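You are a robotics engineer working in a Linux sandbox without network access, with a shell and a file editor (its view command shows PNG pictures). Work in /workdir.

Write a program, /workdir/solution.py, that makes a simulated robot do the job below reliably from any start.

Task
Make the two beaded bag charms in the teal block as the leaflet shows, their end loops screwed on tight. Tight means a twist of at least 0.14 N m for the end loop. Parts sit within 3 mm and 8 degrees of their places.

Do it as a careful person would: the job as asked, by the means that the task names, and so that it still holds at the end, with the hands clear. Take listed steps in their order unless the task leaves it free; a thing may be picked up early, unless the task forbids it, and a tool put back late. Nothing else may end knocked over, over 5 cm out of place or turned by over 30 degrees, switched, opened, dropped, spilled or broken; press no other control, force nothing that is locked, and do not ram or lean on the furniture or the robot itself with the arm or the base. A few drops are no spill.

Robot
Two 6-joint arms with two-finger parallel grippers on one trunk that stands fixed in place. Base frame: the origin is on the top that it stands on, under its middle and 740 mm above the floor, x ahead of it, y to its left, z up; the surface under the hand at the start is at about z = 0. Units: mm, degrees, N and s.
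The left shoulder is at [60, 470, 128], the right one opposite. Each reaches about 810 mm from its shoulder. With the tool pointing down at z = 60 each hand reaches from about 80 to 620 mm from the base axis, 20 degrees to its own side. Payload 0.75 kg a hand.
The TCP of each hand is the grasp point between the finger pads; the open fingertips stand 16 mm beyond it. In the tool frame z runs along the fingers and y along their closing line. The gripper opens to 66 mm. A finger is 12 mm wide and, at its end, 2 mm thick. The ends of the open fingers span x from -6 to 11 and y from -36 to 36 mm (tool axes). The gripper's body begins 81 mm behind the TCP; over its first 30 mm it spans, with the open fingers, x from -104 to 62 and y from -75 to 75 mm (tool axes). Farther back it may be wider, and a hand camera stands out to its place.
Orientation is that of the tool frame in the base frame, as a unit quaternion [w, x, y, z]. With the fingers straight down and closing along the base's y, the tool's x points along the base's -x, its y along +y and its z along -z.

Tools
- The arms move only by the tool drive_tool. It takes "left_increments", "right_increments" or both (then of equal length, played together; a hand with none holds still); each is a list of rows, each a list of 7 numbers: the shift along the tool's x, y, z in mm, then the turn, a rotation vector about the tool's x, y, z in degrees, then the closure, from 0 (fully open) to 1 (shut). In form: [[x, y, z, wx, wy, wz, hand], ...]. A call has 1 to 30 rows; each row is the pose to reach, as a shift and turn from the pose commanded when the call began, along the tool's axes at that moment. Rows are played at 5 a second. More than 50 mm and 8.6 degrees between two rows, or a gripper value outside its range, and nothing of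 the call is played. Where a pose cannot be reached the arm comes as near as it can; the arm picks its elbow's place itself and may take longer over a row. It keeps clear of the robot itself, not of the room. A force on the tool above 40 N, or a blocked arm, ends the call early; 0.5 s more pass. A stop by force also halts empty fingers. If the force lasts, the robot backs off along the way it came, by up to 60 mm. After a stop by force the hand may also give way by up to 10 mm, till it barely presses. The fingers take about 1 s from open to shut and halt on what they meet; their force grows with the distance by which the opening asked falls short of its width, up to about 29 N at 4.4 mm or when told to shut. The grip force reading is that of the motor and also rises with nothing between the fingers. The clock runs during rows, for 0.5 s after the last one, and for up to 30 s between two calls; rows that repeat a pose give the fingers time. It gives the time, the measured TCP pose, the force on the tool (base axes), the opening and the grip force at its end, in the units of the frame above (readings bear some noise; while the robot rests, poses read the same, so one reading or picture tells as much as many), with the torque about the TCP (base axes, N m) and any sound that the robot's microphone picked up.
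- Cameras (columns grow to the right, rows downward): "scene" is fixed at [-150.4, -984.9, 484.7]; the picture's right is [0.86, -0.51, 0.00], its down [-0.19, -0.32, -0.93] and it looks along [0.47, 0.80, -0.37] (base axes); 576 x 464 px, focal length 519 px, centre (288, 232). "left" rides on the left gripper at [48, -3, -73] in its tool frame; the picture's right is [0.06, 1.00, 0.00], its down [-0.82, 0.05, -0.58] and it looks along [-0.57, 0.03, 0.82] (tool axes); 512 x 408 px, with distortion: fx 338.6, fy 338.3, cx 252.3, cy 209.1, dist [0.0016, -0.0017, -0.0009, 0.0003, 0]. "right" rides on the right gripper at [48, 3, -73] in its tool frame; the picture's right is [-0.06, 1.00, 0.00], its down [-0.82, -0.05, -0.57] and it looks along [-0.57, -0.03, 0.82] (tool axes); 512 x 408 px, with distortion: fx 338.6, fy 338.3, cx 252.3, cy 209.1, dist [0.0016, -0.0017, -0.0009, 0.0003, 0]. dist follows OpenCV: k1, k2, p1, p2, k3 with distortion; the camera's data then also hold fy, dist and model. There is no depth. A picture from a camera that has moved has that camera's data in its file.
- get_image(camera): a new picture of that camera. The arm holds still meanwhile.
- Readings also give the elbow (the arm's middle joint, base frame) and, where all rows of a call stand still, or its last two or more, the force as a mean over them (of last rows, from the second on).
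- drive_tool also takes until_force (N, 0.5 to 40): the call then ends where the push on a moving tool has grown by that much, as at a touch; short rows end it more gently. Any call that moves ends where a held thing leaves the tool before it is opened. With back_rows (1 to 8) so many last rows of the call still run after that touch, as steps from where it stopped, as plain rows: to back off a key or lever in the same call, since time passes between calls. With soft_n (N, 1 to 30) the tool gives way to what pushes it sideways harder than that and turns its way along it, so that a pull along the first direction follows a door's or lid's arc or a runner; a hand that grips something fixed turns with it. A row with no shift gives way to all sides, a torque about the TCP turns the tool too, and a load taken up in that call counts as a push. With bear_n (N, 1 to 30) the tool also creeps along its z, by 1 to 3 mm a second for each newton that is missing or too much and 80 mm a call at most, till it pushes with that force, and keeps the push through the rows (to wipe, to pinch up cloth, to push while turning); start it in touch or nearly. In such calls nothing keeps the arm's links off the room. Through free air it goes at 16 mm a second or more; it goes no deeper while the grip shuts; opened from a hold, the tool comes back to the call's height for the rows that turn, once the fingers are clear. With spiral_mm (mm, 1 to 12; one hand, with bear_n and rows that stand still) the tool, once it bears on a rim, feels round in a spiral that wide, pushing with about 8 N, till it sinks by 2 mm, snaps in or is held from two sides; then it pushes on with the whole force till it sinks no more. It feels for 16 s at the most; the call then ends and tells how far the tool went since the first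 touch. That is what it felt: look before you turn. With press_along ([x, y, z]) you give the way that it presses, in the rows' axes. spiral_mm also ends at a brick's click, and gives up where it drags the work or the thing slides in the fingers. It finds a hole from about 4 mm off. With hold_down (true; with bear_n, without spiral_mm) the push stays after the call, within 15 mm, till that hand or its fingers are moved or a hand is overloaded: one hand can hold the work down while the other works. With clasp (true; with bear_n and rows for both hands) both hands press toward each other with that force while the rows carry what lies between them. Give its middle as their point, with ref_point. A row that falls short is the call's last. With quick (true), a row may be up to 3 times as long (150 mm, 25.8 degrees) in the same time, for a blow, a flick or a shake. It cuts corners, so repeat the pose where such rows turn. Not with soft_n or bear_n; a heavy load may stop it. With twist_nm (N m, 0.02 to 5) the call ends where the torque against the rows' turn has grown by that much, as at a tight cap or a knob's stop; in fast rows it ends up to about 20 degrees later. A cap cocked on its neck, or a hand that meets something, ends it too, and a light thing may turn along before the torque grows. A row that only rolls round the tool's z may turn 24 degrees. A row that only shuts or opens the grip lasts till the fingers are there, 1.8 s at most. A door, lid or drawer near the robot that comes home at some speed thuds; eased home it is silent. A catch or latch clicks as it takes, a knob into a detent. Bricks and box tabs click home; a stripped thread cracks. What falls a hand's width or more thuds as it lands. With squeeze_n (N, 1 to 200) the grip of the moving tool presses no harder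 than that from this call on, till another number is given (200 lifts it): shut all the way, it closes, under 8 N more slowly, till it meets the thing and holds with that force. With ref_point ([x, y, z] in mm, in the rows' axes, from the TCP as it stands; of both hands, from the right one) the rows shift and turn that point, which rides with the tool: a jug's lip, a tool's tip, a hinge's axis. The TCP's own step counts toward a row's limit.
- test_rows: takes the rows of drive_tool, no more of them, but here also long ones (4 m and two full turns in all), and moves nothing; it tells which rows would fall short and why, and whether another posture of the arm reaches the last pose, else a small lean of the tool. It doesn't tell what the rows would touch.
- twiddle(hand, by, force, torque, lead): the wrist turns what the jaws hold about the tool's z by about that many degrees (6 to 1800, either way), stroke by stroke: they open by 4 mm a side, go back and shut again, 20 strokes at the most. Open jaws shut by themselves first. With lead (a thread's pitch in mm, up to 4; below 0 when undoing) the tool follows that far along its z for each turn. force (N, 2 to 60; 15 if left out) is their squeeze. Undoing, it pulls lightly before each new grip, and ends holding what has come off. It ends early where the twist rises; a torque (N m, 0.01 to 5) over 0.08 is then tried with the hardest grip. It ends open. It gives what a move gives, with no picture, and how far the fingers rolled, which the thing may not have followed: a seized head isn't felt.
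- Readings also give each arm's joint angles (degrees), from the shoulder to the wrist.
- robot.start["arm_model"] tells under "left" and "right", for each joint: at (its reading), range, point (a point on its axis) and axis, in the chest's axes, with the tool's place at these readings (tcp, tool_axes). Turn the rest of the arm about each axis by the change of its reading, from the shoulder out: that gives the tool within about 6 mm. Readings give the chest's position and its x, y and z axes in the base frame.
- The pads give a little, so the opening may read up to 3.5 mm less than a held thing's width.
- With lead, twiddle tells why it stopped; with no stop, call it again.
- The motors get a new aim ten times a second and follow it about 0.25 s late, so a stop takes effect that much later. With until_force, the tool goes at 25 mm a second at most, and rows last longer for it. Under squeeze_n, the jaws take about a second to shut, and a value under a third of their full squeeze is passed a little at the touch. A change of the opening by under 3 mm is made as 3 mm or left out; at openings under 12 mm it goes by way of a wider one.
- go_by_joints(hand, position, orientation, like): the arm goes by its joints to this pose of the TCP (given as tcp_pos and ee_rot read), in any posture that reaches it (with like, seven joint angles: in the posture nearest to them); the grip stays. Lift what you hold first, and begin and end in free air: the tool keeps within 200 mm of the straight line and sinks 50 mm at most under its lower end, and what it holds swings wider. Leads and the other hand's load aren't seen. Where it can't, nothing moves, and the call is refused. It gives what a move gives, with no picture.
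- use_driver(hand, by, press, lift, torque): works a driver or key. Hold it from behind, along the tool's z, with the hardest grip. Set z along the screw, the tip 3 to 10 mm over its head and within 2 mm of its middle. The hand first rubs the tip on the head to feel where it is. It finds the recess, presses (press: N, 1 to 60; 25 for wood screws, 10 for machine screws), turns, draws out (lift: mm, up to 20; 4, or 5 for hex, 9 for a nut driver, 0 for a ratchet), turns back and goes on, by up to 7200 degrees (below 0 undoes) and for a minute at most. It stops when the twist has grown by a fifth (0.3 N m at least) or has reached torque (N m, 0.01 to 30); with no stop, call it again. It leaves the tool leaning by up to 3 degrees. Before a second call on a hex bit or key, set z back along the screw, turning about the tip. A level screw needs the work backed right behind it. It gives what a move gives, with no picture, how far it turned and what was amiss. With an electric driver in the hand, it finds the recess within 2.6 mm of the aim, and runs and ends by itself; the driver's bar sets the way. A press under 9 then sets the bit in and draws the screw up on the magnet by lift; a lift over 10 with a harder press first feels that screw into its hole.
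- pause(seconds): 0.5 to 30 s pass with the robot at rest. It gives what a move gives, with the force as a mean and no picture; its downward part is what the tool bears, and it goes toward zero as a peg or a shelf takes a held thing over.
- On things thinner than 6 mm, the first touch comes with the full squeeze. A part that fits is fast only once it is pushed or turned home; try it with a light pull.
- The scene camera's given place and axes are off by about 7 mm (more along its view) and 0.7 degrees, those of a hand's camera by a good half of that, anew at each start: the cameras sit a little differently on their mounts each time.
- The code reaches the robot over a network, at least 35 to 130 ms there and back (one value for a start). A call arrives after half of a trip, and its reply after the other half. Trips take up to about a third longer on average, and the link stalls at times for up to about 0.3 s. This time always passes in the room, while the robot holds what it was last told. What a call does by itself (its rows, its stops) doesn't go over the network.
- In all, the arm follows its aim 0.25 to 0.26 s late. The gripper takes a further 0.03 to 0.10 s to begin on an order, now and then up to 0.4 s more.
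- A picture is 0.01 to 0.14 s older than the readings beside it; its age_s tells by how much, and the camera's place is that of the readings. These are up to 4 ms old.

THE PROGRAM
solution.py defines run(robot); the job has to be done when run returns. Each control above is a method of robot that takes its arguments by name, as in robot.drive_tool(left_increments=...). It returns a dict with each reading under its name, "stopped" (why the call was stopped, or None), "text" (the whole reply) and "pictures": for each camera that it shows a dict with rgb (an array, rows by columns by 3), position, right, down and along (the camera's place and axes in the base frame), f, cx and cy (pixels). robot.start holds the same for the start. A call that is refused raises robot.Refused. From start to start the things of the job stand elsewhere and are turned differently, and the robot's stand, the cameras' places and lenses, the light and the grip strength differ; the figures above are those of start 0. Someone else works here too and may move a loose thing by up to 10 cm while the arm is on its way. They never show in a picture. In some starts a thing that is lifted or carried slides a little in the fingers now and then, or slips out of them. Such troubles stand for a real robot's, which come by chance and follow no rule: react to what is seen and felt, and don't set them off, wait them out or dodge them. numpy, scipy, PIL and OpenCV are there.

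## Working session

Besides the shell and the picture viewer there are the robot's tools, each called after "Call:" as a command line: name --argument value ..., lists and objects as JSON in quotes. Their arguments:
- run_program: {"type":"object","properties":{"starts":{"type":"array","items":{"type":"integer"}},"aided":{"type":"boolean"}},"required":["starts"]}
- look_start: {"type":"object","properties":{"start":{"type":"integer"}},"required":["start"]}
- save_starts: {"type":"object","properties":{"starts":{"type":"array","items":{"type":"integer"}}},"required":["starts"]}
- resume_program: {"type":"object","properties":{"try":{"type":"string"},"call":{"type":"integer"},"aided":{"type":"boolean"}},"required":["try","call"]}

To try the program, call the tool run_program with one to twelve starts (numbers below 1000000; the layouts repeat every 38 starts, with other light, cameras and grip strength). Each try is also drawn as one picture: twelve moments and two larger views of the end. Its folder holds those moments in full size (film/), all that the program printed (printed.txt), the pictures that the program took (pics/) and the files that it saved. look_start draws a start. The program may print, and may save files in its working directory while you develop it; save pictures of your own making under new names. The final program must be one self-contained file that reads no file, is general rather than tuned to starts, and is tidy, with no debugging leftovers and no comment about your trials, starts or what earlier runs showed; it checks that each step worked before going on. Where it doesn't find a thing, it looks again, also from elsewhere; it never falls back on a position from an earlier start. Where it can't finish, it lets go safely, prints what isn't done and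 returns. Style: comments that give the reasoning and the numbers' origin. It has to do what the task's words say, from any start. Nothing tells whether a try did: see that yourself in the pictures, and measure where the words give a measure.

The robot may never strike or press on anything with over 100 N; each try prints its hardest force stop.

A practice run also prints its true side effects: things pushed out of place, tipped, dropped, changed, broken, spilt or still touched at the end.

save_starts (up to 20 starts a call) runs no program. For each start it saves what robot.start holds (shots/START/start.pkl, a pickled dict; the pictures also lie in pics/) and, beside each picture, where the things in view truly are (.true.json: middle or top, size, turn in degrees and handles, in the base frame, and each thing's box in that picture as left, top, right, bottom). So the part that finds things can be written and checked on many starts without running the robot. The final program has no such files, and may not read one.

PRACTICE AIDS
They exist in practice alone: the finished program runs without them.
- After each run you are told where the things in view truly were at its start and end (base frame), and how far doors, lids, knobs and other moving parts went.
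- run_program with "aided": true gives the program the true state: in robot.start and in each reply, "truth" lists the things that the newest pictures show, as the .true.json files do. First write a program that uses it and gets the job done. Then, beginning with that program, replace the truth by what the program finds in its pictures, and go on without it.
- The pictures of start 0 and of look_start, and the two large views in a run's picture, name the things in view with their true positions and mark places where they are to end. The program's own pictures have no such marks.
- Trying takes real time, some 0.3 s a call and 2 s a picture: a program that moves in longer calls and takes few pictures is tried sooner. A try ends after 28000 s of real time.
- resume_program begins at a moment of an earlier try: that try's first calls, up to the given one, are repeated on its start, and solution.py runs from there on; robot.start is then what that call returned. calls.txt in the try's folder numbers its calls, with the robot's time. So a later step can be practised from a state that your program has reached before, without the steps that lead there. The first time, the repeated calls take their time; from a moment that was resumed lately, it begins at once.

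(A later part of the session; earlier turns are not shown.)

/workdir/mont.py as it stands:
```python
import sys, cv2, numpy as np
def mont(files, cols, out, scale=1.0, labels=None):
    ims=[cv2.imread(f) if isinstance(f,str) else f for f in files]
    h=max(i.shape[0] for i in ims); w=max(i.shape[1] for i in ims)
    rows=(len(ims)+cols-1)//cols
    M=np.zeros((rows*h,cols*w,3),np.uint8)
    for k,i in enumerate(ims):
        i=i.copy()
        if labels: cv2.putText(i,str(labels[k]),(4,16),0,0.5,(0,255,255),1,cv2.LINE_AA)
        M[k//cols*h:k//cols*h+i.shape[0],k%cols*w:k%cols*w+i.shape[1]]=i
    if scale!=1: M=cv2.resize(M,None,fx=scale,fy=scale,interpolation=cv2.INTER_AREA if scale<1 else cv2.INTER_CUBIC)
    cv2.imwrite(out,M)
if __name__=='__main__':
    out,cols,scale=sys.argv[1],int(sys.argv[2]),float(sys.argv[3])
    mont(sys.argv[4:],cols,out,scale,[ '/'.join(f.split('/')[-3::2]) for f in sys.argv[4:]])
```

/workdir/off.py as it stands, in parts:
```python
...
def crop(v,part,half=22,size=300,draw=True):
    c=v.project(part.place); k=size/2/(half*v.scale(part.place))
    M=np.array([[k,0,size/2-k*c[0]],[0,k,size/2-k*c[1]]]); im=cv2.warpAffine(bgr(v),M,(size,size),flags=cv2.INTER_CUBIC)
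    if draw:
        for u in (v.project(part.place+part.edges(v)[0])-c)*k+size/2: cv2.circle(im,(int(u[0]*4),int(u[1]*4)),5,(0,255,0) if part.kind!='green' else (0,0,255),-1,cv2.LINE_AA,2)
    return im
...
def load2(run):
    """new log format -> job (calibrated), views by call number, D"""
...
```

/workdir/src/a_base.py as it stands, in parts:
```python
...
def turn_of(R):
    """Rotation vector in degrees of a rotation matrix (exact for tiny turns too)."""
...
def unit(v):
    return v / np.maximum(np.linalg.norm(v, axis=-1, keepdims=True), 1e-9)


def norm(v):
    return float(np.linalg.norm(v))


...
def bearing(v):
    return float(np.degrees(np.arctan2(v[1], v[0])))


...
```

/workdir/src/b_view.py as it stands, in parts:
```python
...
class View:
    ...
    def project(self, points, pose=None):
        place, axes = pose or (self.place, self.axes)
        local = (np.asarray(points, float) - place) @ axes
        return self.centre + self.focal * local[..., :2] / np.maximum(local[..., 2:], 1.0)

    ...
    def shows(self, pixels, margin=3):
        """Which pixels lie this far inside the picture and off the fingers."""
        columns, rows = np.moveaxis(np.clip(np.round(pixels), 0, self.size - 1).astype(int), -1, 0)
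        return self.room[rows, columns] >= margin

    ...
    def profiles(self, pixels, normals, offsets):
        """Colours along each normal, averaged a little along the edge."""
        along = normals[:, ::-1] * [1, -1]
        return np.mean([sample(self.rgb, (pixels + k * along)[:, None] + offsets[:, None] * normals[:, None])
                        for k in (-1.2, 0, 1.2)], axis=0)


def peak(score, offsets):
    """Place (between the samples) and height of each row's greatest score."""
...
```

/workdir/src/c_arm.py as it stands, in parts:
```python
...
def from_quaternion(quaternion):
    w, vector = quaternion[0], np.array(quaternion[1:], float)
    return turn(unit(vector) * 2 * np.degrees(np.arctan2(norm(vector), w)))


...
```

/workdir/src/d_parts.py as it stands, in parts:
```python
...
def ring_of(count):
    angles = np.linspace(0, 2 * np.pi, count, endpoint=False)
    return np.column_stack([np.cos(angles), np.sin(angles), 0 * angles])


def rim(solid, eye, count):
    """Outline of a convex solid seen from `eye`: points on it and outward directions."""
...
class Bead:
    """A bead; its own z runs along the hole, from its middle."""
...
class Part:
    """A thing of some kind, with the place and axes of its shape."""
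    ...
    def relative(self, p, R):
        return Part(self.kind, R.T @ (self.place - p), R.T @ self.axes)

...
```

View /workdir/tmp/k1.png

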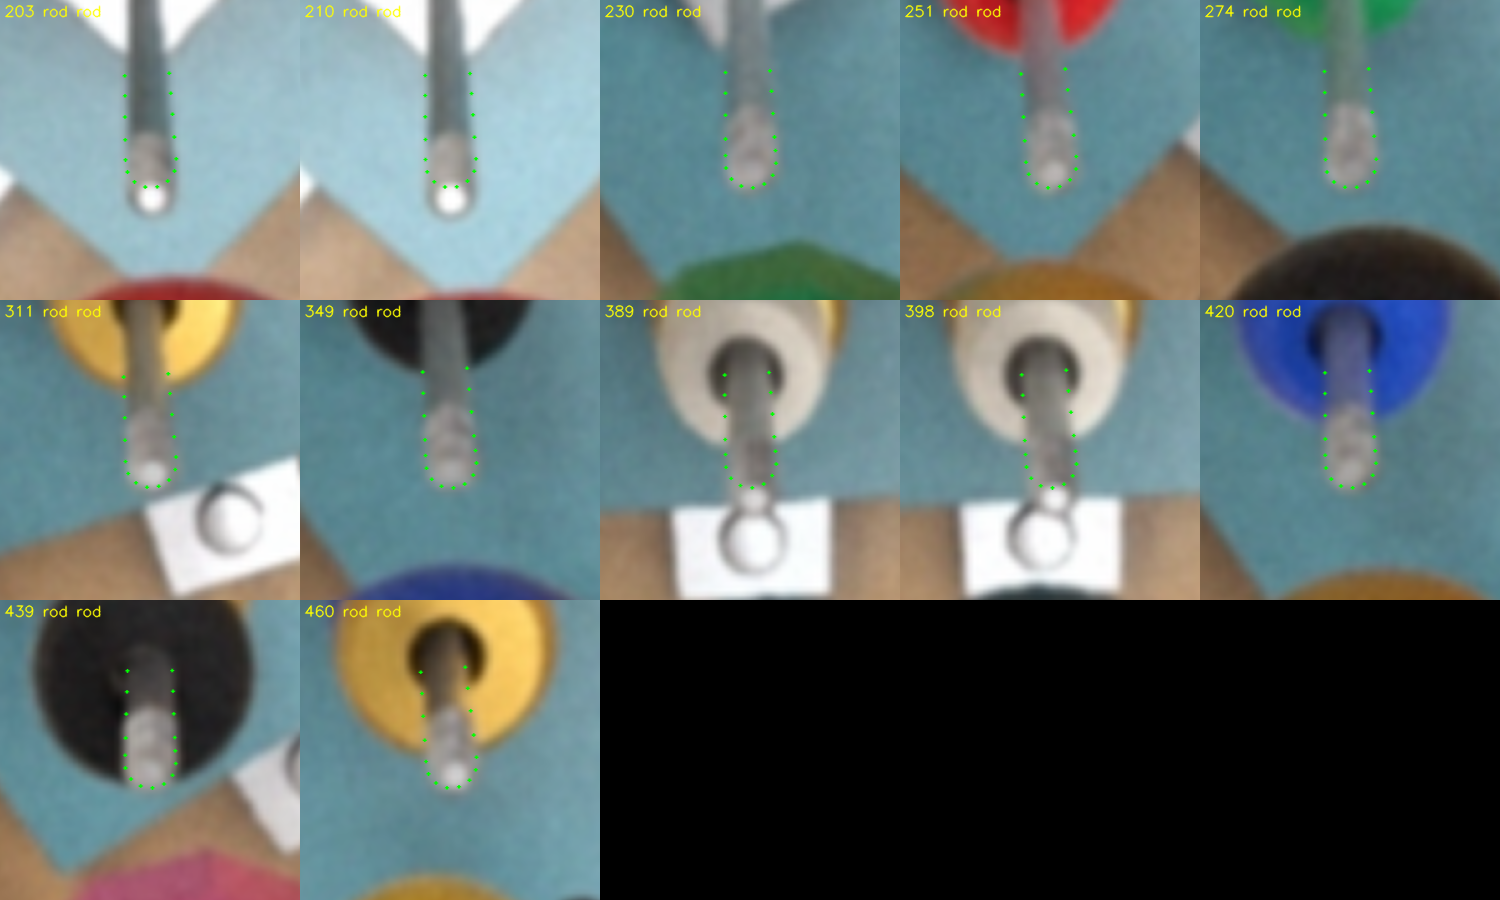

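View /workdir/tmp/k.png

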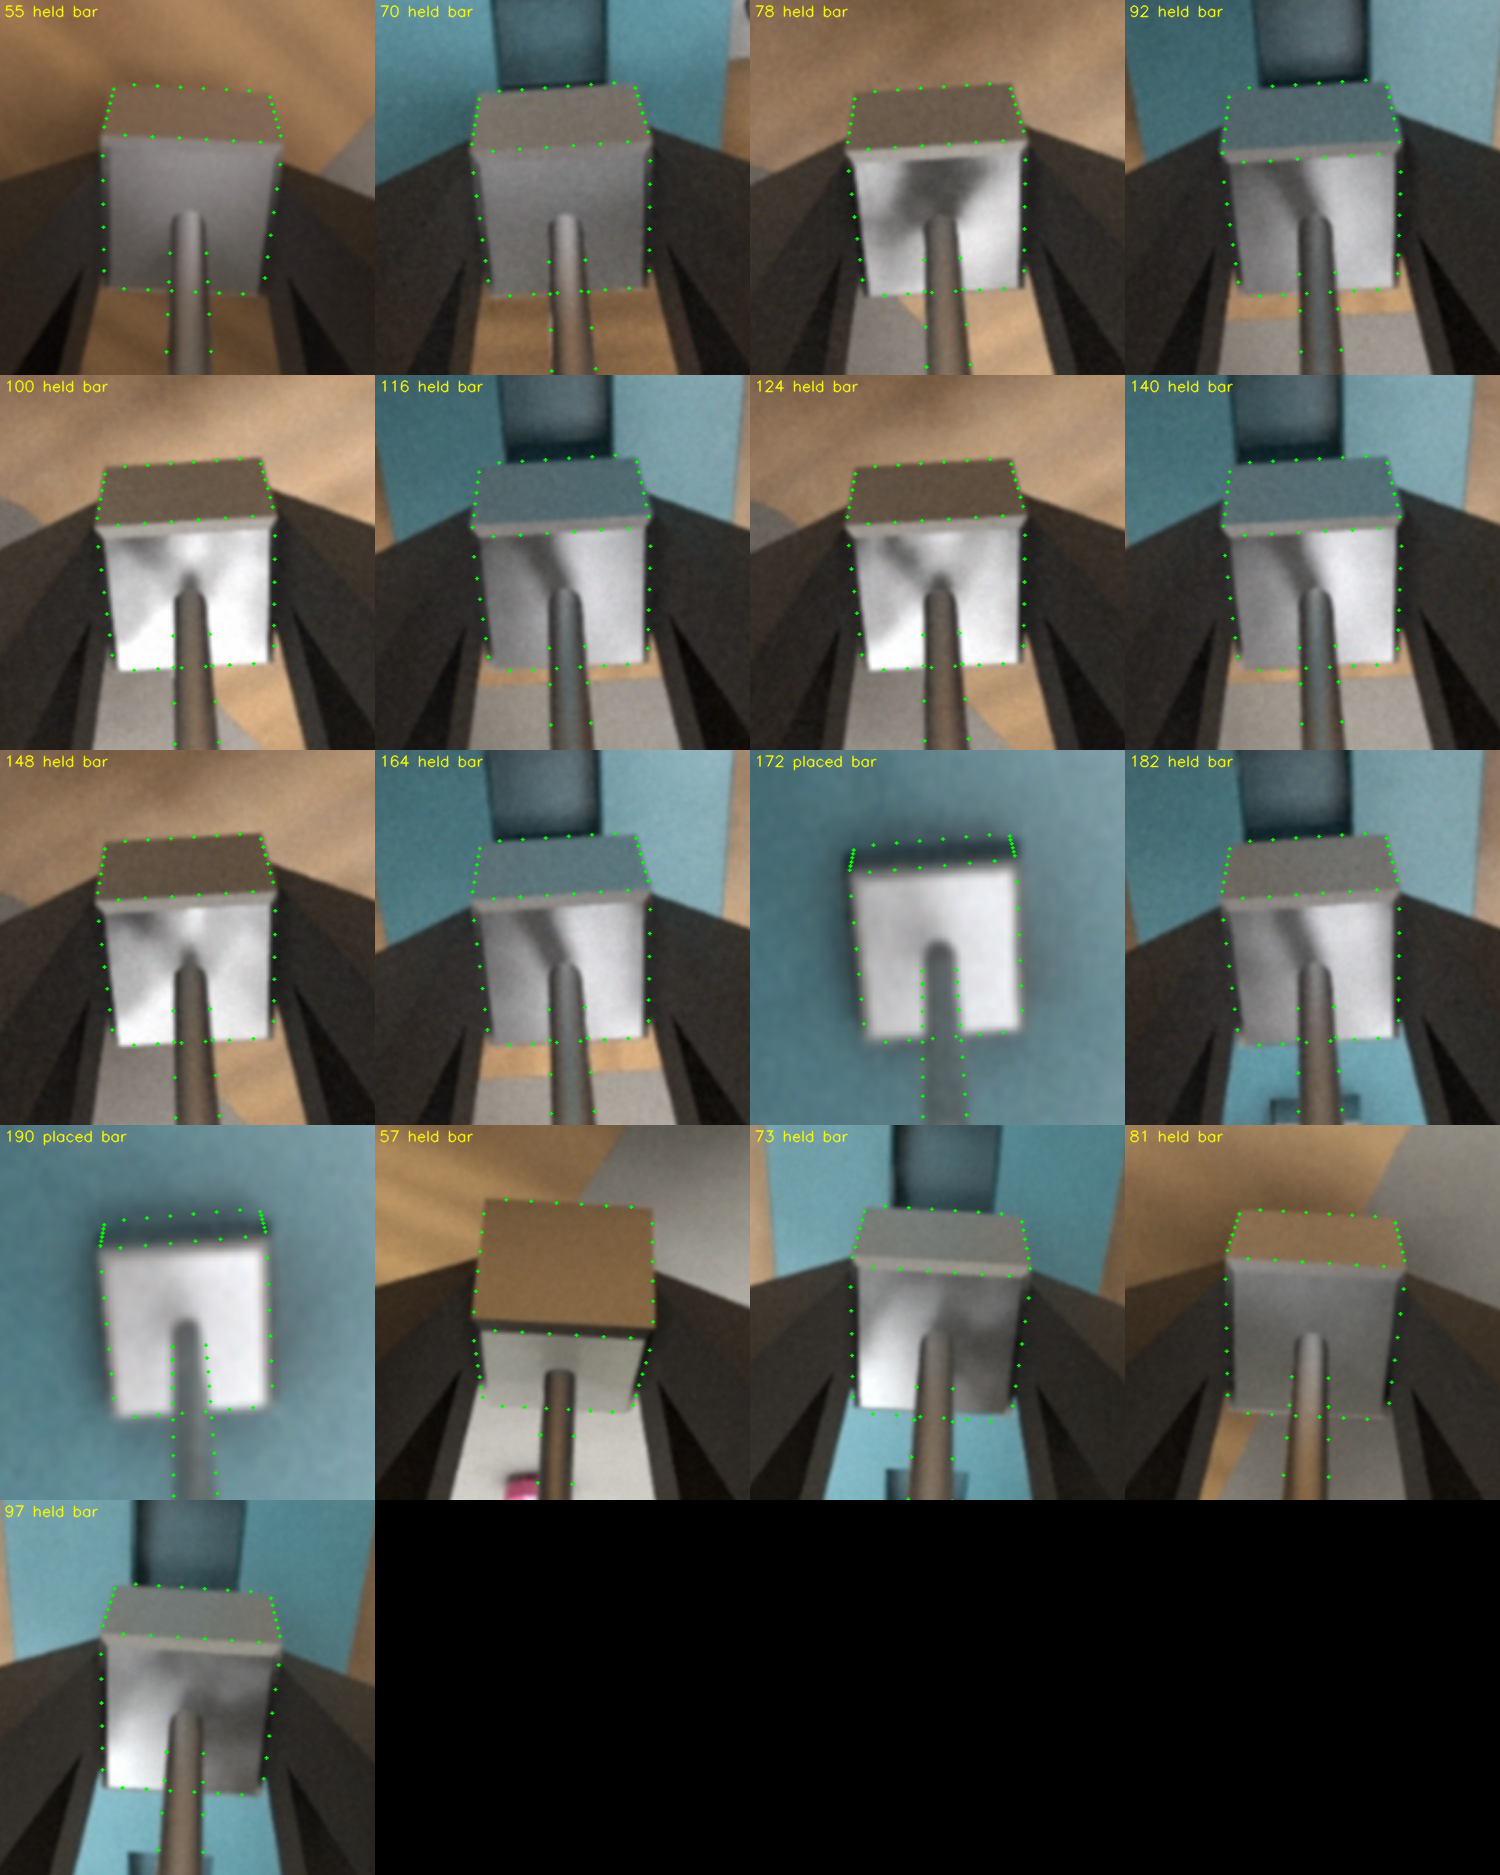

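```bash
cd /workdir && cat > t1.py <<'E'
from off import *
job,V,D=load2('017_start0')
print(V[70].truth)
print(V[203].truth)
for c,n,r,aim in D['trace']:
    if 70<=c<=78 or 164<=c<=172: print(c,n,np.array(r['right_tcp_pos']),np.array(r['right_contact_force']),r['right_width'],r.get('sound'))
print(D['trace'][80][2].keys())
E
python3 t1.py
```

```text
[{'name': 'charm bar', 'centre': [260.0, -47.0, 119.0], 'size': [20.0, 20.0, 99.0], 'yaw': -90.0, 'tilt': 0, 'foot_top_z': [70.0, 169.0]}, {'name': 'round bead', 'centre': [173.0, -36.0, 9.0], 'size': [22.0, 22.0, 18.0], 'yaw': -100.0, 'tilt': 0, 'foot_top_z': [0.0, 18.0]}, {'name': 'long bead', 'centre': [278.0, 166.0, 10.0], 'size': [17.0, 17.0, 20.0], 'yaw': -123.0, 'tilt': 0, 'foot_top_z': [0.0, 20.0]}, {'name': 'flat bead', 'centre': [361.0, -310.0, 5.0], 'size': [21.0, 21.0, 9.0], 'yaw': -46.0, 'tilt': 0, 'foot_top_z': [0.0, 9.0]}, {'name': 'faceted bead', 'centre': [369.0, -97.0, 8.0], 'size': [22.0, 22.0, 15.0], 'yaw': -19.0, 'tilt': 0, 'foot_top_z': [0.0, 15.0]}, {'name': 'charm bar', 'centre': [392.0, -177.0, 49.0], 'size': [20.0, 20.0, 99.0], 'yaw': -47.0, 'tilt': 0, 'foot_top_z': [0.0, 99.0]}, {'name': 'faceted bead', 'centre': [277.0, -346.0, 8.0], 'size': [22.0, 22.0, 15.0], 'yaw': 76.0, 'tilt': 0, 'foot_top_z': [0.0, 15.0]}, {'name': 'flat bead', 'centre': [164.0, 125.0, 5.0], 'size': [21.0, 21.0, 9.0], 'yaw': -96.0, 'tilt': 0, 'foot_top_z': [0.0, 9.0]}, {'name': 'round bead', 'centre': [223.0, 203.0, 9.0], 'size': [22.0, 22.0, 18.0], 'yaw': -134.0, 'tilt': 0, 'foot_top_z': [0.0, 18.0]}, {'name': 'long bead', 'centre': [85.0, -139.0, 10.0], 'size': [17.0, 17.0, 20.0], 'yaw': -104.0, 'tilt': 0, 'foot_top_z': [0.0, 20.0]}, {'name': 'end loop', 'centre': [340.0, -186.0, 8.0], 'size': [19.0, 16.0, 32.0], 'yaw':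 -139.0, 'tilt': 90, 'foot_top_z': [0.0, 16.0]}, {'name': 'end loop', 'centre': [242.0, -265.0, 8.0], 'size': [19.0, 16.0, 32.0], 'yaw': -22.0, 'tilt': 90, 'foot_top_z': [0.0, 16.0]}, {'name': 'leaflet', 'centre': [543.0, -41.0, 133.0], 'size': [420.0, 193.0, 265.0], 'yaw': -95.0, 'tilt': 0, 'foot_top_z': [0.0, 265.0]}, {'name': 'round stone', 'centre': [270.0, 505.0, 8.0], 'size': [17.0, 17.0, 16.0], 'yaw': -90.0, 'tilt': 0, 'foot_top_z': [0.0, 16.0]}, {'name': 'oval stone', 'centre': [205.0, 510.0, 8.0], 'size': [21.0, 28.0, 16.0], 'yaw': -65.0, 'tilt': 0, 'foot_top_z': [0.0, 16.0]}]
[{'name': 'charm bar', 'centre': [260.0, -48.0, 63.0], 'size': [20.0, 20.0, 99.0], 'yaw': 0.0, 'tilt': 0, 'foot_top_z': [14.0, 113.0]}, {'name': 'round bead', 'centre': [259.0, -49.0, 159.0], 'size': [22.0, 22.0, 18.0], 'yaw': -114.0, 'tilt': 0, 'foot_top_z': [150.0, 168.0]}, {'name': 'long bead', 'centre': [278.0, 166.0, 10.0], 'size': [17.0, 17.0, 20.0], 'yaw': -123.0, 'tilt': 0, 'foot_top_z': [0.0, 20.0]}, {'name': 'flat bead', 'centre': [361.0, -310.0, 5.0], 'size': [21.0, 21.0, 9.0], 'yaw': -46.0, 'tilt': 0, 'foot_top_z': [0.0, 9.0]}, {'name': 'faceted bead', 'centre': [369.0, -97.0, 8.0], 'size': [22.0, 22.0, 15.0], 'yaw': -19.0, 'tilt': 0, 'foot_top_z': [0.0, 15.0]}, {'name': 'charm bar', 'centre': [260.0, -132.0, 63.0], 'size': [20.0, 20.0, 99.0], 'yaw': -90.0, 'tilt': 0, 'foot_top_z': [14.0, 113.0]}, {'name': 'faceted bead', 'centre': [277.0, -346.0, 8.0], 'size': [22.0, 22.0, 15.0], 'yaw': 76.0, 'tilt': 0, 'foot_top_z': [0.0, 15.0]}, {'name': 'flat bead', 'centre': [164.0, 125.0, 5.0], 'size': [21.0, 21.0, 9.0], 'yaw': -96.0, 'tilt': 0, 'foot_top_z': [0.0, 9.0]}, {'name': 'round bead', 'centre': [223.0, 203.0, 9.0], 'size': [22.0, 22.0, 18.0], 'yaw': -134.0, 'tilt': 0, 'foot_top_z':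 [0.0, 18.0]}, {'name': 'long bead', 'centre': [85.0, -139.0, 10.0], 'size': [17.0, 17.0, 20.0], 'yaw': -104.0, 'tilt': 0, 'foot_top_z': [0.0, 20.0]}, {'name': 'end loop', 'centre': [340.0, -186.0, 8.0], 'size': [19.0, 16.0, 32.0], 'yaw': -139.0, 'tilt': 90, 'foot_top_z': [0.0, 16.0]}, {'name': 'end loop', 'centre': [242.0, -265.0, 8.0], 'size': [19.0, 16.0, 32.0], 'yaw': -22.0, 'tilt': 90, 'foot_top_z': [0.0, 16.0]}, {'name': 'leaflet', 'centre': [543.0, -41.0, 133.0], 'size': [420.0, 193.0, 265.0], 'yaw': -95.0, 'tilt': 0, 'foot_top_z': [0.0, 265.0]}, {'name': 'round stone', 'centre': [270.0, 505.0, 8.0], 'size': [17.0, 17.0, 16.0], 'yaw': -90.0, 'tilt': 0, 'foot_top_z': [0.0, 16.0]}, {'name': 'oval stone', 'centre': [205.0, 510.0, 8.0], 'size': [21.0, 28.0, 16.0], 'yaw': -65.0, 'tilt': 0, 'foot_top_z': [0.0, 16.0]}]
71 drive_tool [265.3 -46.6  56.9] [-4.2 -8.  -1.5] 19.1 None
72 drive_tool [265.9 -45.9  41.6] [1.7 3.  4.2] 19.1 None
73 drive_tool [267.6 -44.4  40.3] [ -7.  -13.9   3.7] 19.1 None
74 drive_tool [264.6 -46.3  39.1] [2.5 6.7 2.4] 19.1 None
75 drive_tool [264.5 -46.3  39.1] [-0.9 -1.3 18.2] 19.1 None
76 drive_tool [264.8 -47.1  76.5] [-0.9  0.8 -4.8] 19.1 None
77 drive_tool [359.8   4.4  52.7] [ -7.2 -12.2  -0.3] 19.1 None
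165 drive_tool [264.1 -42.7  61.7] [-4.2 -8.6 -1.2] 19.1 None
166 drive_tool [263.8 -42.1  45.6] [1.2 2.6 4.1] 19.1 None
167 drive_tool [264.9 -40.4  45.1] [ -6.4 -12.6   2. ] 19.1 None
168 drive_tool [261.4 -43.2  39.6] [ 4.6  8.9 -1.9] 19.1 None
169 drive_tool [261.2 -43.3  39.1] [-0.4  1.2  9.8] 19.1 None
170 drive_tool [255.8 -42.9  39.1] [-3.  -1.4 12.5] 31.0 None
171 drive_tool [260.5 -42.7 159.5] [-0.3  0.1 -4.4] 31.9 None
dict_keys(['stopped', 't', 'left_tcp_pos', 'left_ee_rot', 'left_contact_force', 'left_torque', 'left_width', 'left_gripper_force', 'left_joint angles', 'left_elbow', 'right_tcp_pos', 'right_ee_rot', 'right_contact_force', 'right_torque', 'right_width', 'right_gripper_force', 'right_joint angles', 'right_elbow', "right joints allow a turn about the tool's z of", 'chest position', 'chest axes'])
```

```bash
cd /workdir && cat > t1.py <<'E'
from off import *
for run,side,lo,hi in (('017_start0',1,164,173),('017_start0',1,182,191),('017_start2',0,97,104)):
  job,V,D=load2(run); s=['left','right'][side]
  T=D['trace']
  for (c,n,r,_),(_,_,_,aim) in zip(T,T[1:]+[(0,0,0,[a['aim'] for a in D['end']['arms']])]):
    if lo<=c<=hi:
        p=np.array(r[s+'_tcp_pos']); R=from_quaternion(r[s+'_ee_rot'])
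        print(c,n,p,'aim-p',aim[side][0]-p,turn_of(aim[side][1]@R.T),np.array(r[s+'_contact_force']),np.array(r[s+'_torque']),r[s+'_width'],np.array(r[s+'_joint angles']))
E
python3 t1.py; sed -n 165,172p runs/017_start0/calls.txt | cut -c1-250
```

```text
165 drive_tool [264.1 -42.7  61.7] aim-p [0.7  4.02 6.89] [ 1.07 -0.46 -0.14] [-4.2 -8.6 -1.2] [ 0.11 -0.1   0.03] 19.1 [ 64.   34.3   0.   71.9   1.1  83.3 -26.5]
166 drive_tool [263.8 -42.1  45.6] aim-p [-0.43  0.49  1.53] [ 0.28 -0.5  -0.09] [1.2 2.6 4.1] [-0.18  0.11  0.  ] 19.1 [ 64.   35.4   0.   73.3   1.2  80.7 -26.5]
167 drive_tool [264.9 -40.4  45.1] aim-p [4.59 5.48 6.23] [ 1.2  -0.89 -0.2 ] [ -6.4 -12.6   2. ] [ 0.1  -0.02 -0.03] 19.1 [ 64.   36.2   0.   72.    1.2  81.8 -26.5]
168 drive_tool [261.4 -43.2  39.6] aim-p [ 1.07  2.59 16.15] [ 1.97 -1.2   0.13] [ 4.6  8.9 -1.9] [-0.12  0.15  0.01] 19.1 [ 65.5  29.2   0.   84.7  -1.9  66.3 -24.1]
169 drive_tool [261.2 -43.3  39.1] aim-p [0.6  0.87 0.33] [ 0.33 -0.43  0.48] [-0.4  1.2  9.8] [-0.23  0.02 -0.09] 19.1 [ 65.5  29.    0.   85.2  -2.   65.7 -23.9]
170 drive_tool [255.8 -42.9  39.1] aim-p [6.   0.47 0.33] [ 0.74 -0.67  0.49] [-3.  -1.4 12.5] [-0.32 -0.1  -0.15] 31.0 [ 66.1  28.9   0.   85.3  -1.9  66.1 -23.4]
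171 drive_tool [260.5 -42.7 159.5] aim-p [ 2.37  0.65 19.39] [ 2.6  -1.23 -0.22] [-0.3  0.1 -4.4] [ 0.2  -0.04  0.02] 31.9 [ 65.8  23.2   0.   70.9  -2.2  86.  -23.8]
173 drive_tool [ 390.9 -175.1  136. ] aim-p [ 0.85  2.09 13.64] [ 1.41 -1.46  0.07] [ 6.4  6.1 -0.3] [-0.07  0.07  0.01] 37.1 [ 42.7  18.    0.   83.4  -2.4  78.6 -87.5]
183 drive_tool [ 262.5 -125.    62.2] aim-p [3.11 2.8  5.25] [ 0.85 -0.16 -0.1 ] [-4.6 -7.2  0. ] [ 0.1  -0.16  0.05] 19.1 [ 59.8  20.8   0.   94.6  -0.3  74.2 -30.5]
184 drive_tool [ 262.4 -125.5   47.5] aim-p [ 1.43 -0.97 -1.05] [ 0.21  0.2  -0.04] [ 1.   1.4 10. ] [-0.15  0.18 -0.03] 19.1 [ 59.7  21.8   0.   95.9  -0.2  71.7 -30.6]
185 drive_tool [ 265.4 -124.9   45.5] aim-p [5.2  5.99 4.88] [ 1.35 -0.62  0.1 ] [-5.7 -9.7  2.5] [ 0.07 -0.04 -0.03] 19.1 [ 59.4  22.9   0.   94.8  -0.3  72.6 -30.7]
186 drive_tool [ 261.8 -128.    40.9] aim-p [ 1.34  2.16 11.17] [ 1.66 -1.19  0.04] [ 4.1  6.9 -1.8] [-0.12  0.14 -0.03] 19.1 [ 60.5  16.7   0.  105.1  -2.5  58.7 -28.7]
187 drive_tool [ 261.7 -128.3   39.3] aim-p [ 0.5   0.92 -0.68] [ 0.39 -0.55 -0.1 ] [-0.2  0.6  9.9] [-0.16  0.24  0.  ] 19.1 [ 60.6  16.7   0.  105.4  -2.5  58.2 -28.7]
188 drive_tool [ 261.9 -128.3   39.4] aim-p [ 0.3   0.92 -0.78] [ 0.31 -0.47 -0.1 ] [-1.  -1.3  0.5] [ 0.07 -0.04  0.01] 31.9 [ 60.5  16.7   0.  105.3  -2.6  58.2 -28.7]
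189 drive_tool [ 262.3 -129.1  158.4] aim-p [ 1.22  2.67 16.17] [ 1.97 -0.8  -0.07] [-0.4  0.2 -4.2] [ 0.15 -0.08  0.01] 31.9 [ 60.6   8.3   0.   93.   -2.6  78.8 -28.9]
191 drive_tool [ 261.6 -129.4  167.8] aim-p [ 1.73  1.81 16.78] [ 2.05 -1.3  -0.02] [ 0.   0.7 -3.3] [ 0.09 -0.04  0.03] 38.9 [ 60.6   7.9   0.   91.7  -2.4  80.5 -29. ]
98 drive_tool [312.    1.1  54.8] aim-p [ 0.77 -2.26 13.91] [-1.56 -0.5  -0.18] [ 1.6 -4.2  0.5] [ 0.04 -0.08  0.01] 18.9 [ 58.5  39.1   0.   64.7   9.   75.  -35.2]
99 drive_tool [313.    1.4  42.6] aim-p [-0.98 -1.98  4.58] [-0.68 -0.28 -0.45] [ 1.1 -0.5  1.4] [ 0.2   0.06 -0.02] 18.9 [ 58.3  39.7   0.   66.1   9.4  73.  -35.7]
100 drive_tool [313.2   2.5  43.9] aim-p [ 6.33  0.37 20.4 ] [-1.5  -1.25  0.16] [  6.3 -12.4  -1.8] [0.05 0.15 0.05] 18.9 [ 58.3  39.1   0.   66.9   9.2  72.3 -36.6]
101 drive_tool [311.3  -0.5  40. ] aim-p [ 1.97 -3.82  8.39] [-0.73 -0.76  0.15] [-4.9  8.8 -0.3] [-0.19  0.   -0.03] 18.9 [ 62.2  41.8   0.   62.2  -0.9  76.6 -29.3]
102 drive_tool [311.2  -0.9  38.9] aim-p [ 0.15 -1.09 -0.22] [-0.39 -0.15  0.05] [ 0.7 -2.2 10.3] [ 0.17 -0.07  0.02] 18.9 [ 62.3  41.8   0.   62.3  -1.1  76.4 -29.1]
103 drive_tool [309.6  -2.   39.3] aim-p [ 1.75  0.01 -0.62] [-0.39 -0.15  0.05] [ 2.4 -4.8  2.9] [0.19 0.09 0.06] 31.9 [ 62.5  41.8   0.   62.3  -1.1  76.4 -28.8]
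165 247.8 s drive_tool
166 249.5 s drive_tool
167 251.3 s drive_tool
168 252.8 s drive_tool
169 254.0 s drive_tool
170 255.1 s drive_tool
171 257.1 s drive_tool
172 257.1 s get_image
```

```bash
cd /workdir && cat > t1.py <<'E'
from off import *
job,V,D=load2('017_start0')
ims=[];L=[]
for t,c,kind,p,A in D['kept']:
    if (t=='held' and c in (203,230,251,295,439,460,420,389,480)) or (t=='gripped' and kind in('pink','green','loop')):
        im=crop(V[c],Part(kind,p,A),15,375,False).astype(float); lo,hi=np.percentile(im,[1,90]); ims.append((255*np.clip((im-lo)/(hi-lo),0,1)**0.7).astype(np.uint8)); L.append(f'{c} {kind}')
mont(ims,4,'tmp/k.png',labels=L)
E
python3 t1.py
```

```text
(no output)
```

View /workdir/tmp/k.png

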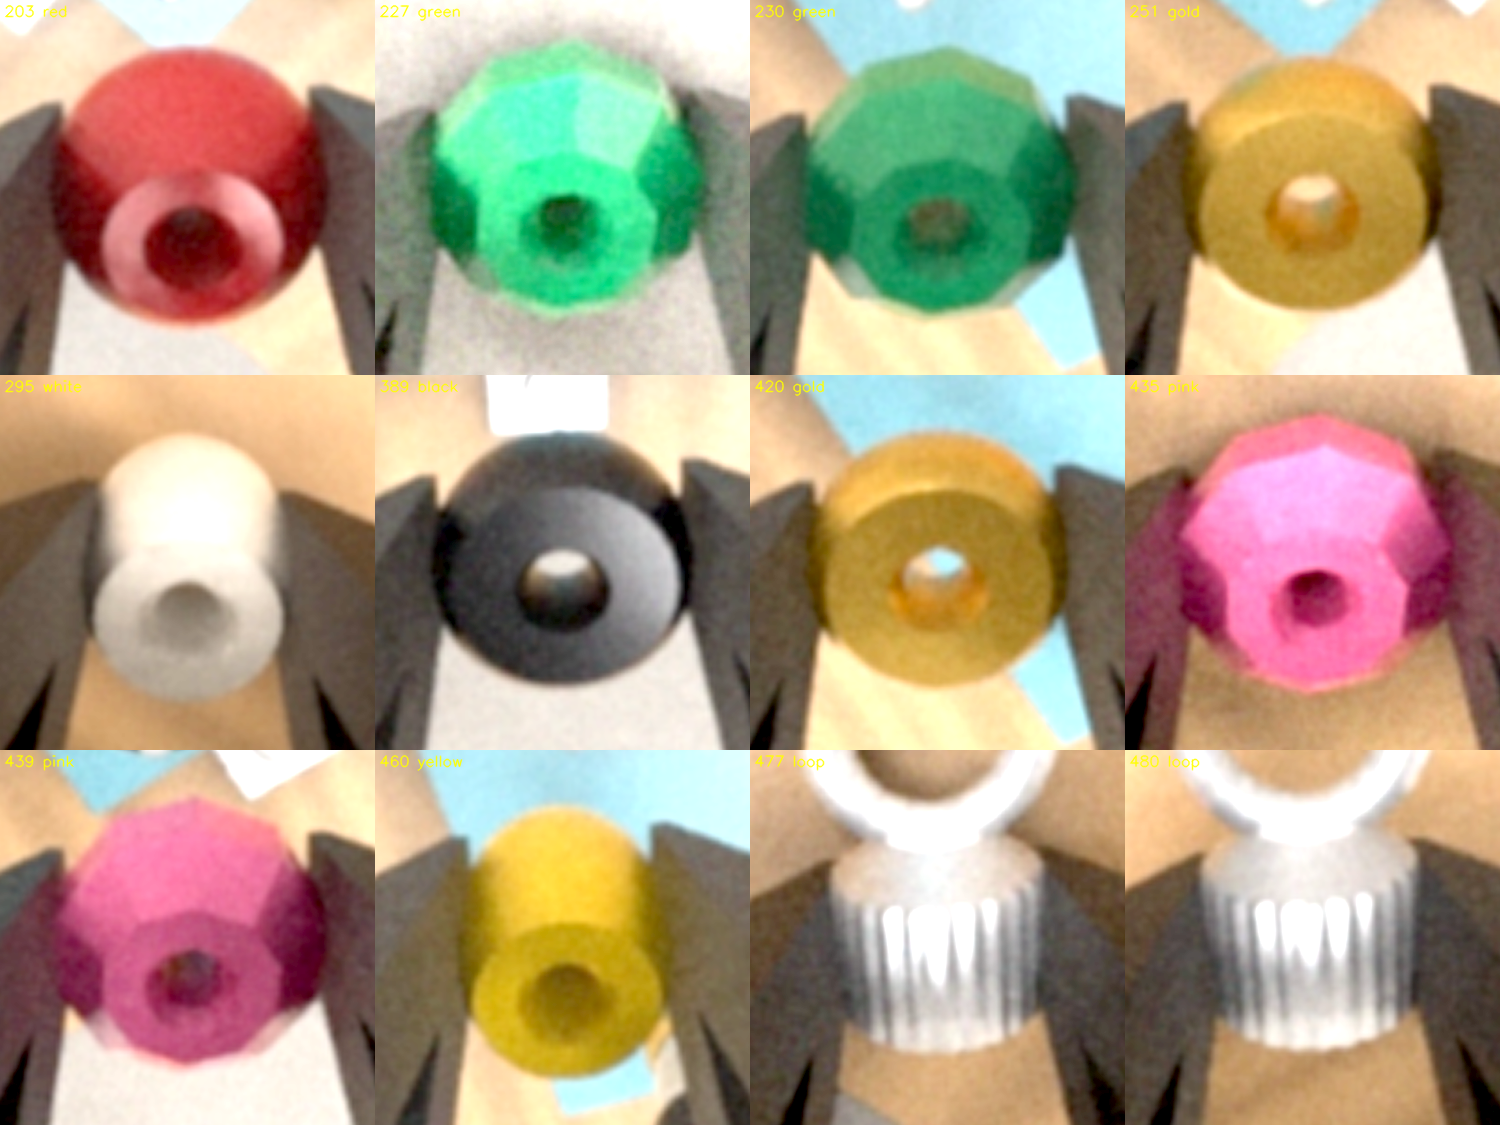

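```bash
cd /workdir && cat > t2.py <<'E'
from off import *
job,V,D=load2('017_start0')
class B2(Bead):
    def __init__(s,profile,hole):
        Bead.__init__(s,profile); s.HOLE=hole; s.top=profile[-1][0]
    def edges(self,eye):
        p,o=rim(self.solid,eye,48)
        hole=ring_of(16); up=Z*np.sign(eye[2])*self.height/2
        a=np.radians(bearing(eye)+np.linspace(-70,70,10)); arc=np.column_stack([np.cos(a),np.sin(a),0*a])
        return np.vstack([p,hole*self.HOLE+up,arc*self.top+up]),np.vstack([o,-hole,arc])
MK={'round':(('red','blue'),lambda s:B2([(11,0),(s[0],3),(s[1],5.5),(s[2],7.5),(s[3],9)],s[4]),[10.58,9.5,8.05,6.4,3.5]),
'flat':(('gold','black'),lambda s:B2([(10.5,0),(s[0],2),(s[1],3.5),(s[2],4.5)],s[3]),[10.3,9.6,8.6,3.5]),
'long':(('white','yellow'),lambda s:B2([(8.5,0),(s[0],4),(s[1],7.5),(s[2],10)],s[3]),[8.3,7.7,6.8,3.5]),
'facet':(('pink','green'),lambda s:B2([(s[0],0),(s[0],s[1]),(s[2],7.5)],s[3]),[10.7,3.3,6.6,3.5])}
ims=[]
for name,(kinds,mk,s0) in MK.items():
    K=[(t,V[c],Part(k,p,np.eye(3) if t=='hover' else A)) for t,c,k,p,A in D['kept'] if k in kinds and t in('held','hover','gripped')]
    s=np.array(s0,float); x=np.zeros((len(K),3))
    for it,reach in enumerate((4,3,2,2,2)):
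        sh=mk(s); M=[]
        for (t,v,P),d in zip(K,x):
            Q=Part(P.kind,P.place+d,P.axes); Q.shape=sh; pts,out=Q.edges(v); px=v.project(Q.place+pts); n=unit(v.project(Q.place+pts+.2*out)-px)
            off=np.arange(-reach-1.5,reach+1.6,.5); col=v.profiles(px,n,off); st=np.linalg.norm(col[:,4:]-col[:,:-4],axis=2)/(col[:,2:-2].mean(2)+40)
            shf,strength=peak(st*np.exp(-.25*(off[2:-2]/reach)**2),off[2:-2]); good=v.shows(px,2)&(strength>.06); M.append((px+shf[:,None]*n,n,good))
        def res(z):
            sh=mk(z[:len(s)]); r=[(z[:len(s)]-s0)/3]
            for (t,v,P),d,(e,n,g) in zip(K,z[len(s):].reshape(-1,3),M):
                Q=Part(P.kind,P.place+d,P.axes); Q.shape=sh; pts,out=Q.edges(v)
                r+= [(np.sum((v.project(Q.place+pts)-e)*n,1)*g)/.4,d/[3,3,1.5]]
            return np.concatenate(r)
        f=least_squares(res,np.r_[s,x.ravel()],loss='cauchy',diff_step=None,x_scale=1,max_nfev=8,jac='3-point'); s=f.x[:len(s)]; x=f.x[len(s):].reshape(-1,3)
    print(name,s,np.median(np.abs(f.fun))*.4)
    for (t,v,P),d in zip(K,x):
        Q=Part(P.kind,P.place+d,P.axes); Q.shape=mk(s)
        print('  ',t,v.call,P.kind,d,Q.relative(*v.tool).place if t!='hover' else Q.place)
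        if t=='held' and len([i for i in ims if i[1]==name])<3: ims.append((crop(v,Q,15,300),name))
mont([i[0] for i in ims],5,'tmp/k.png')
E
python3 t2.py
```

```text
round [10.53  9.29  7.81  6.72  3.47] 0.1264733100990182
   hover 194 red [-1.51  0.87 -4.95] [176.16 -35.69   4.05]
   gripped 199 red [-0.99  0.54 -1.08] [ 2.64  0.04 11.62]
   held 203 red [ 0.28 -0.34  0.9 ] [ 3.27  0.11 10.89]
   held 210 red [ 0.36 -0.41  1.13] [ 3.29  0.1  10.83]
   hover 323 blue [ 0.65 -0.91 -3.92] [228.9  200.11   5.07]
   gripped 328 blue [ 0.15 -0.48 -0.52] [ 2.7  -0.14 10.43]
   held 331 blue [-0.16 -0.1   0.32] [ 1.64 -0.12 13.44]
   hover 340 blue [ 0.03  1.48 -3.7 ] [140.67 -72.35   5.3 ]
   gripped 345 blue [-0.11 -0.11  0.38] [ 2.45  0.08 10.09]
   held 349 blue [-0.2  -0.3   0.65] [ 1.39  0.09 11.75]
flat [10.17  9.7   8.7   3.6 ] 0.15072987283605324
   hover 242 gold [ 1.58  1.51 -7.21] [ 180.48 -276.75   -2.72]
   gripped 247 gold [0.12 0.25 0.17] [ 2.81  0.09 11.83]
   held 251 gold [ 0.14 -0.01 -0.22] [ 1.98  0.12 13.42]
   hover 266 black [ 2.13  0.03 -6.75] [ 364.2  -311.97   -2.25]
   gripped 271 black [ 1.82  0.11 -3.15] [ 2.42  0.12 15.34]
   held 274 black [ 0.08  0.12 -0.43] [ 2.14  0.09 16.29]
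   hover 364 black [ 1.18  4.47 -7.45] [170.56 129.37  -3.06]
   gripped 369 black [ 0.65  2.54 -3.18] [ 6.93  0.21 16.39]
   held 374 black [-0.4   0.23 -0.53] [ 7.72  0.2  15.17]
   hover 380 black [ 0.55  1.8  -6.29] [369.9   -1.21  -1.81]
   gripped 385 black [ 0.56  2.02 -3.61] [ 0.6  -0.08 15.78]
   held 389 black [ 0.08  0.13 -0.39] [ 1.65  0.1  13.99]
   held 398 black [ 0.08  0.05 -0.22] [ 1.56  0.12 14.12]
   hover 412 gold [ 0.39  1.91 -6.31] [  97.61 -312.5    -1.82]
   gripped 417 gold [ 0.06  0.42 -0.12] [ 2.96  0.03 12.73]
   held 420 gold [ 0.1   0.01 -0.14] [ 1.99  0.08 14.33]
long [8.34 7.78 6.92 3.2 ] 0.08711826538193622
   hover 287 white [-0.08  0.18  0.61] [282.51 164.05  10.63]
   gripped 292 white [-0.16  0.1   0.63] [ 4.44 -0.07 11.3 ]
   held 295 white [ 0.55  0.29 -1.47] [ 3.7  -0.12 12.9 ]
   hover 302 white [-0.16 -0.3   0.86] [365.58   0.66  10.88]
   gripped 307 white [-0.11 -0.11  0.59] [4.13 0.06 7.6 ]
   held 311 white [ 0.21  0.88 -1.69] [ 3.25 -0.07  9.2 ]
   hover 452 yellow [-0.03  0.04 -0.13] [  88.23 -139.11    9.87]
   gripped 457 yellow [-0.15  0.4   0.25] [ 2.43  0.1  10.24]
   held 460 yellow [ 0.22  0.84 -1.68] [ 1.27  0.05 12.17]
facet [10.48  2.95  6.75  3.41] 0.25648044491546357
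   hover 222 green [-0.38 -0.07 -0.31] [ 277.62 -347.03    7.18]
   gripped 227 green [-0.19 -0.12 -0.11] [ 3.65 -0.01 11.33]
   held 230 green [0.04 0.02 0.01] [ 3.58  0.05 11.88]
   hover 430 pink [-0.24 -0.08  0.89] [372.47 -98.91   8.38]
   gripped 435 pink [-0.22 -0.09  0.09] [3.24 0.07 9.18]
   held 439 pink [-0.03  0.05 -0.01] [3.69 0.06 9.02]
```

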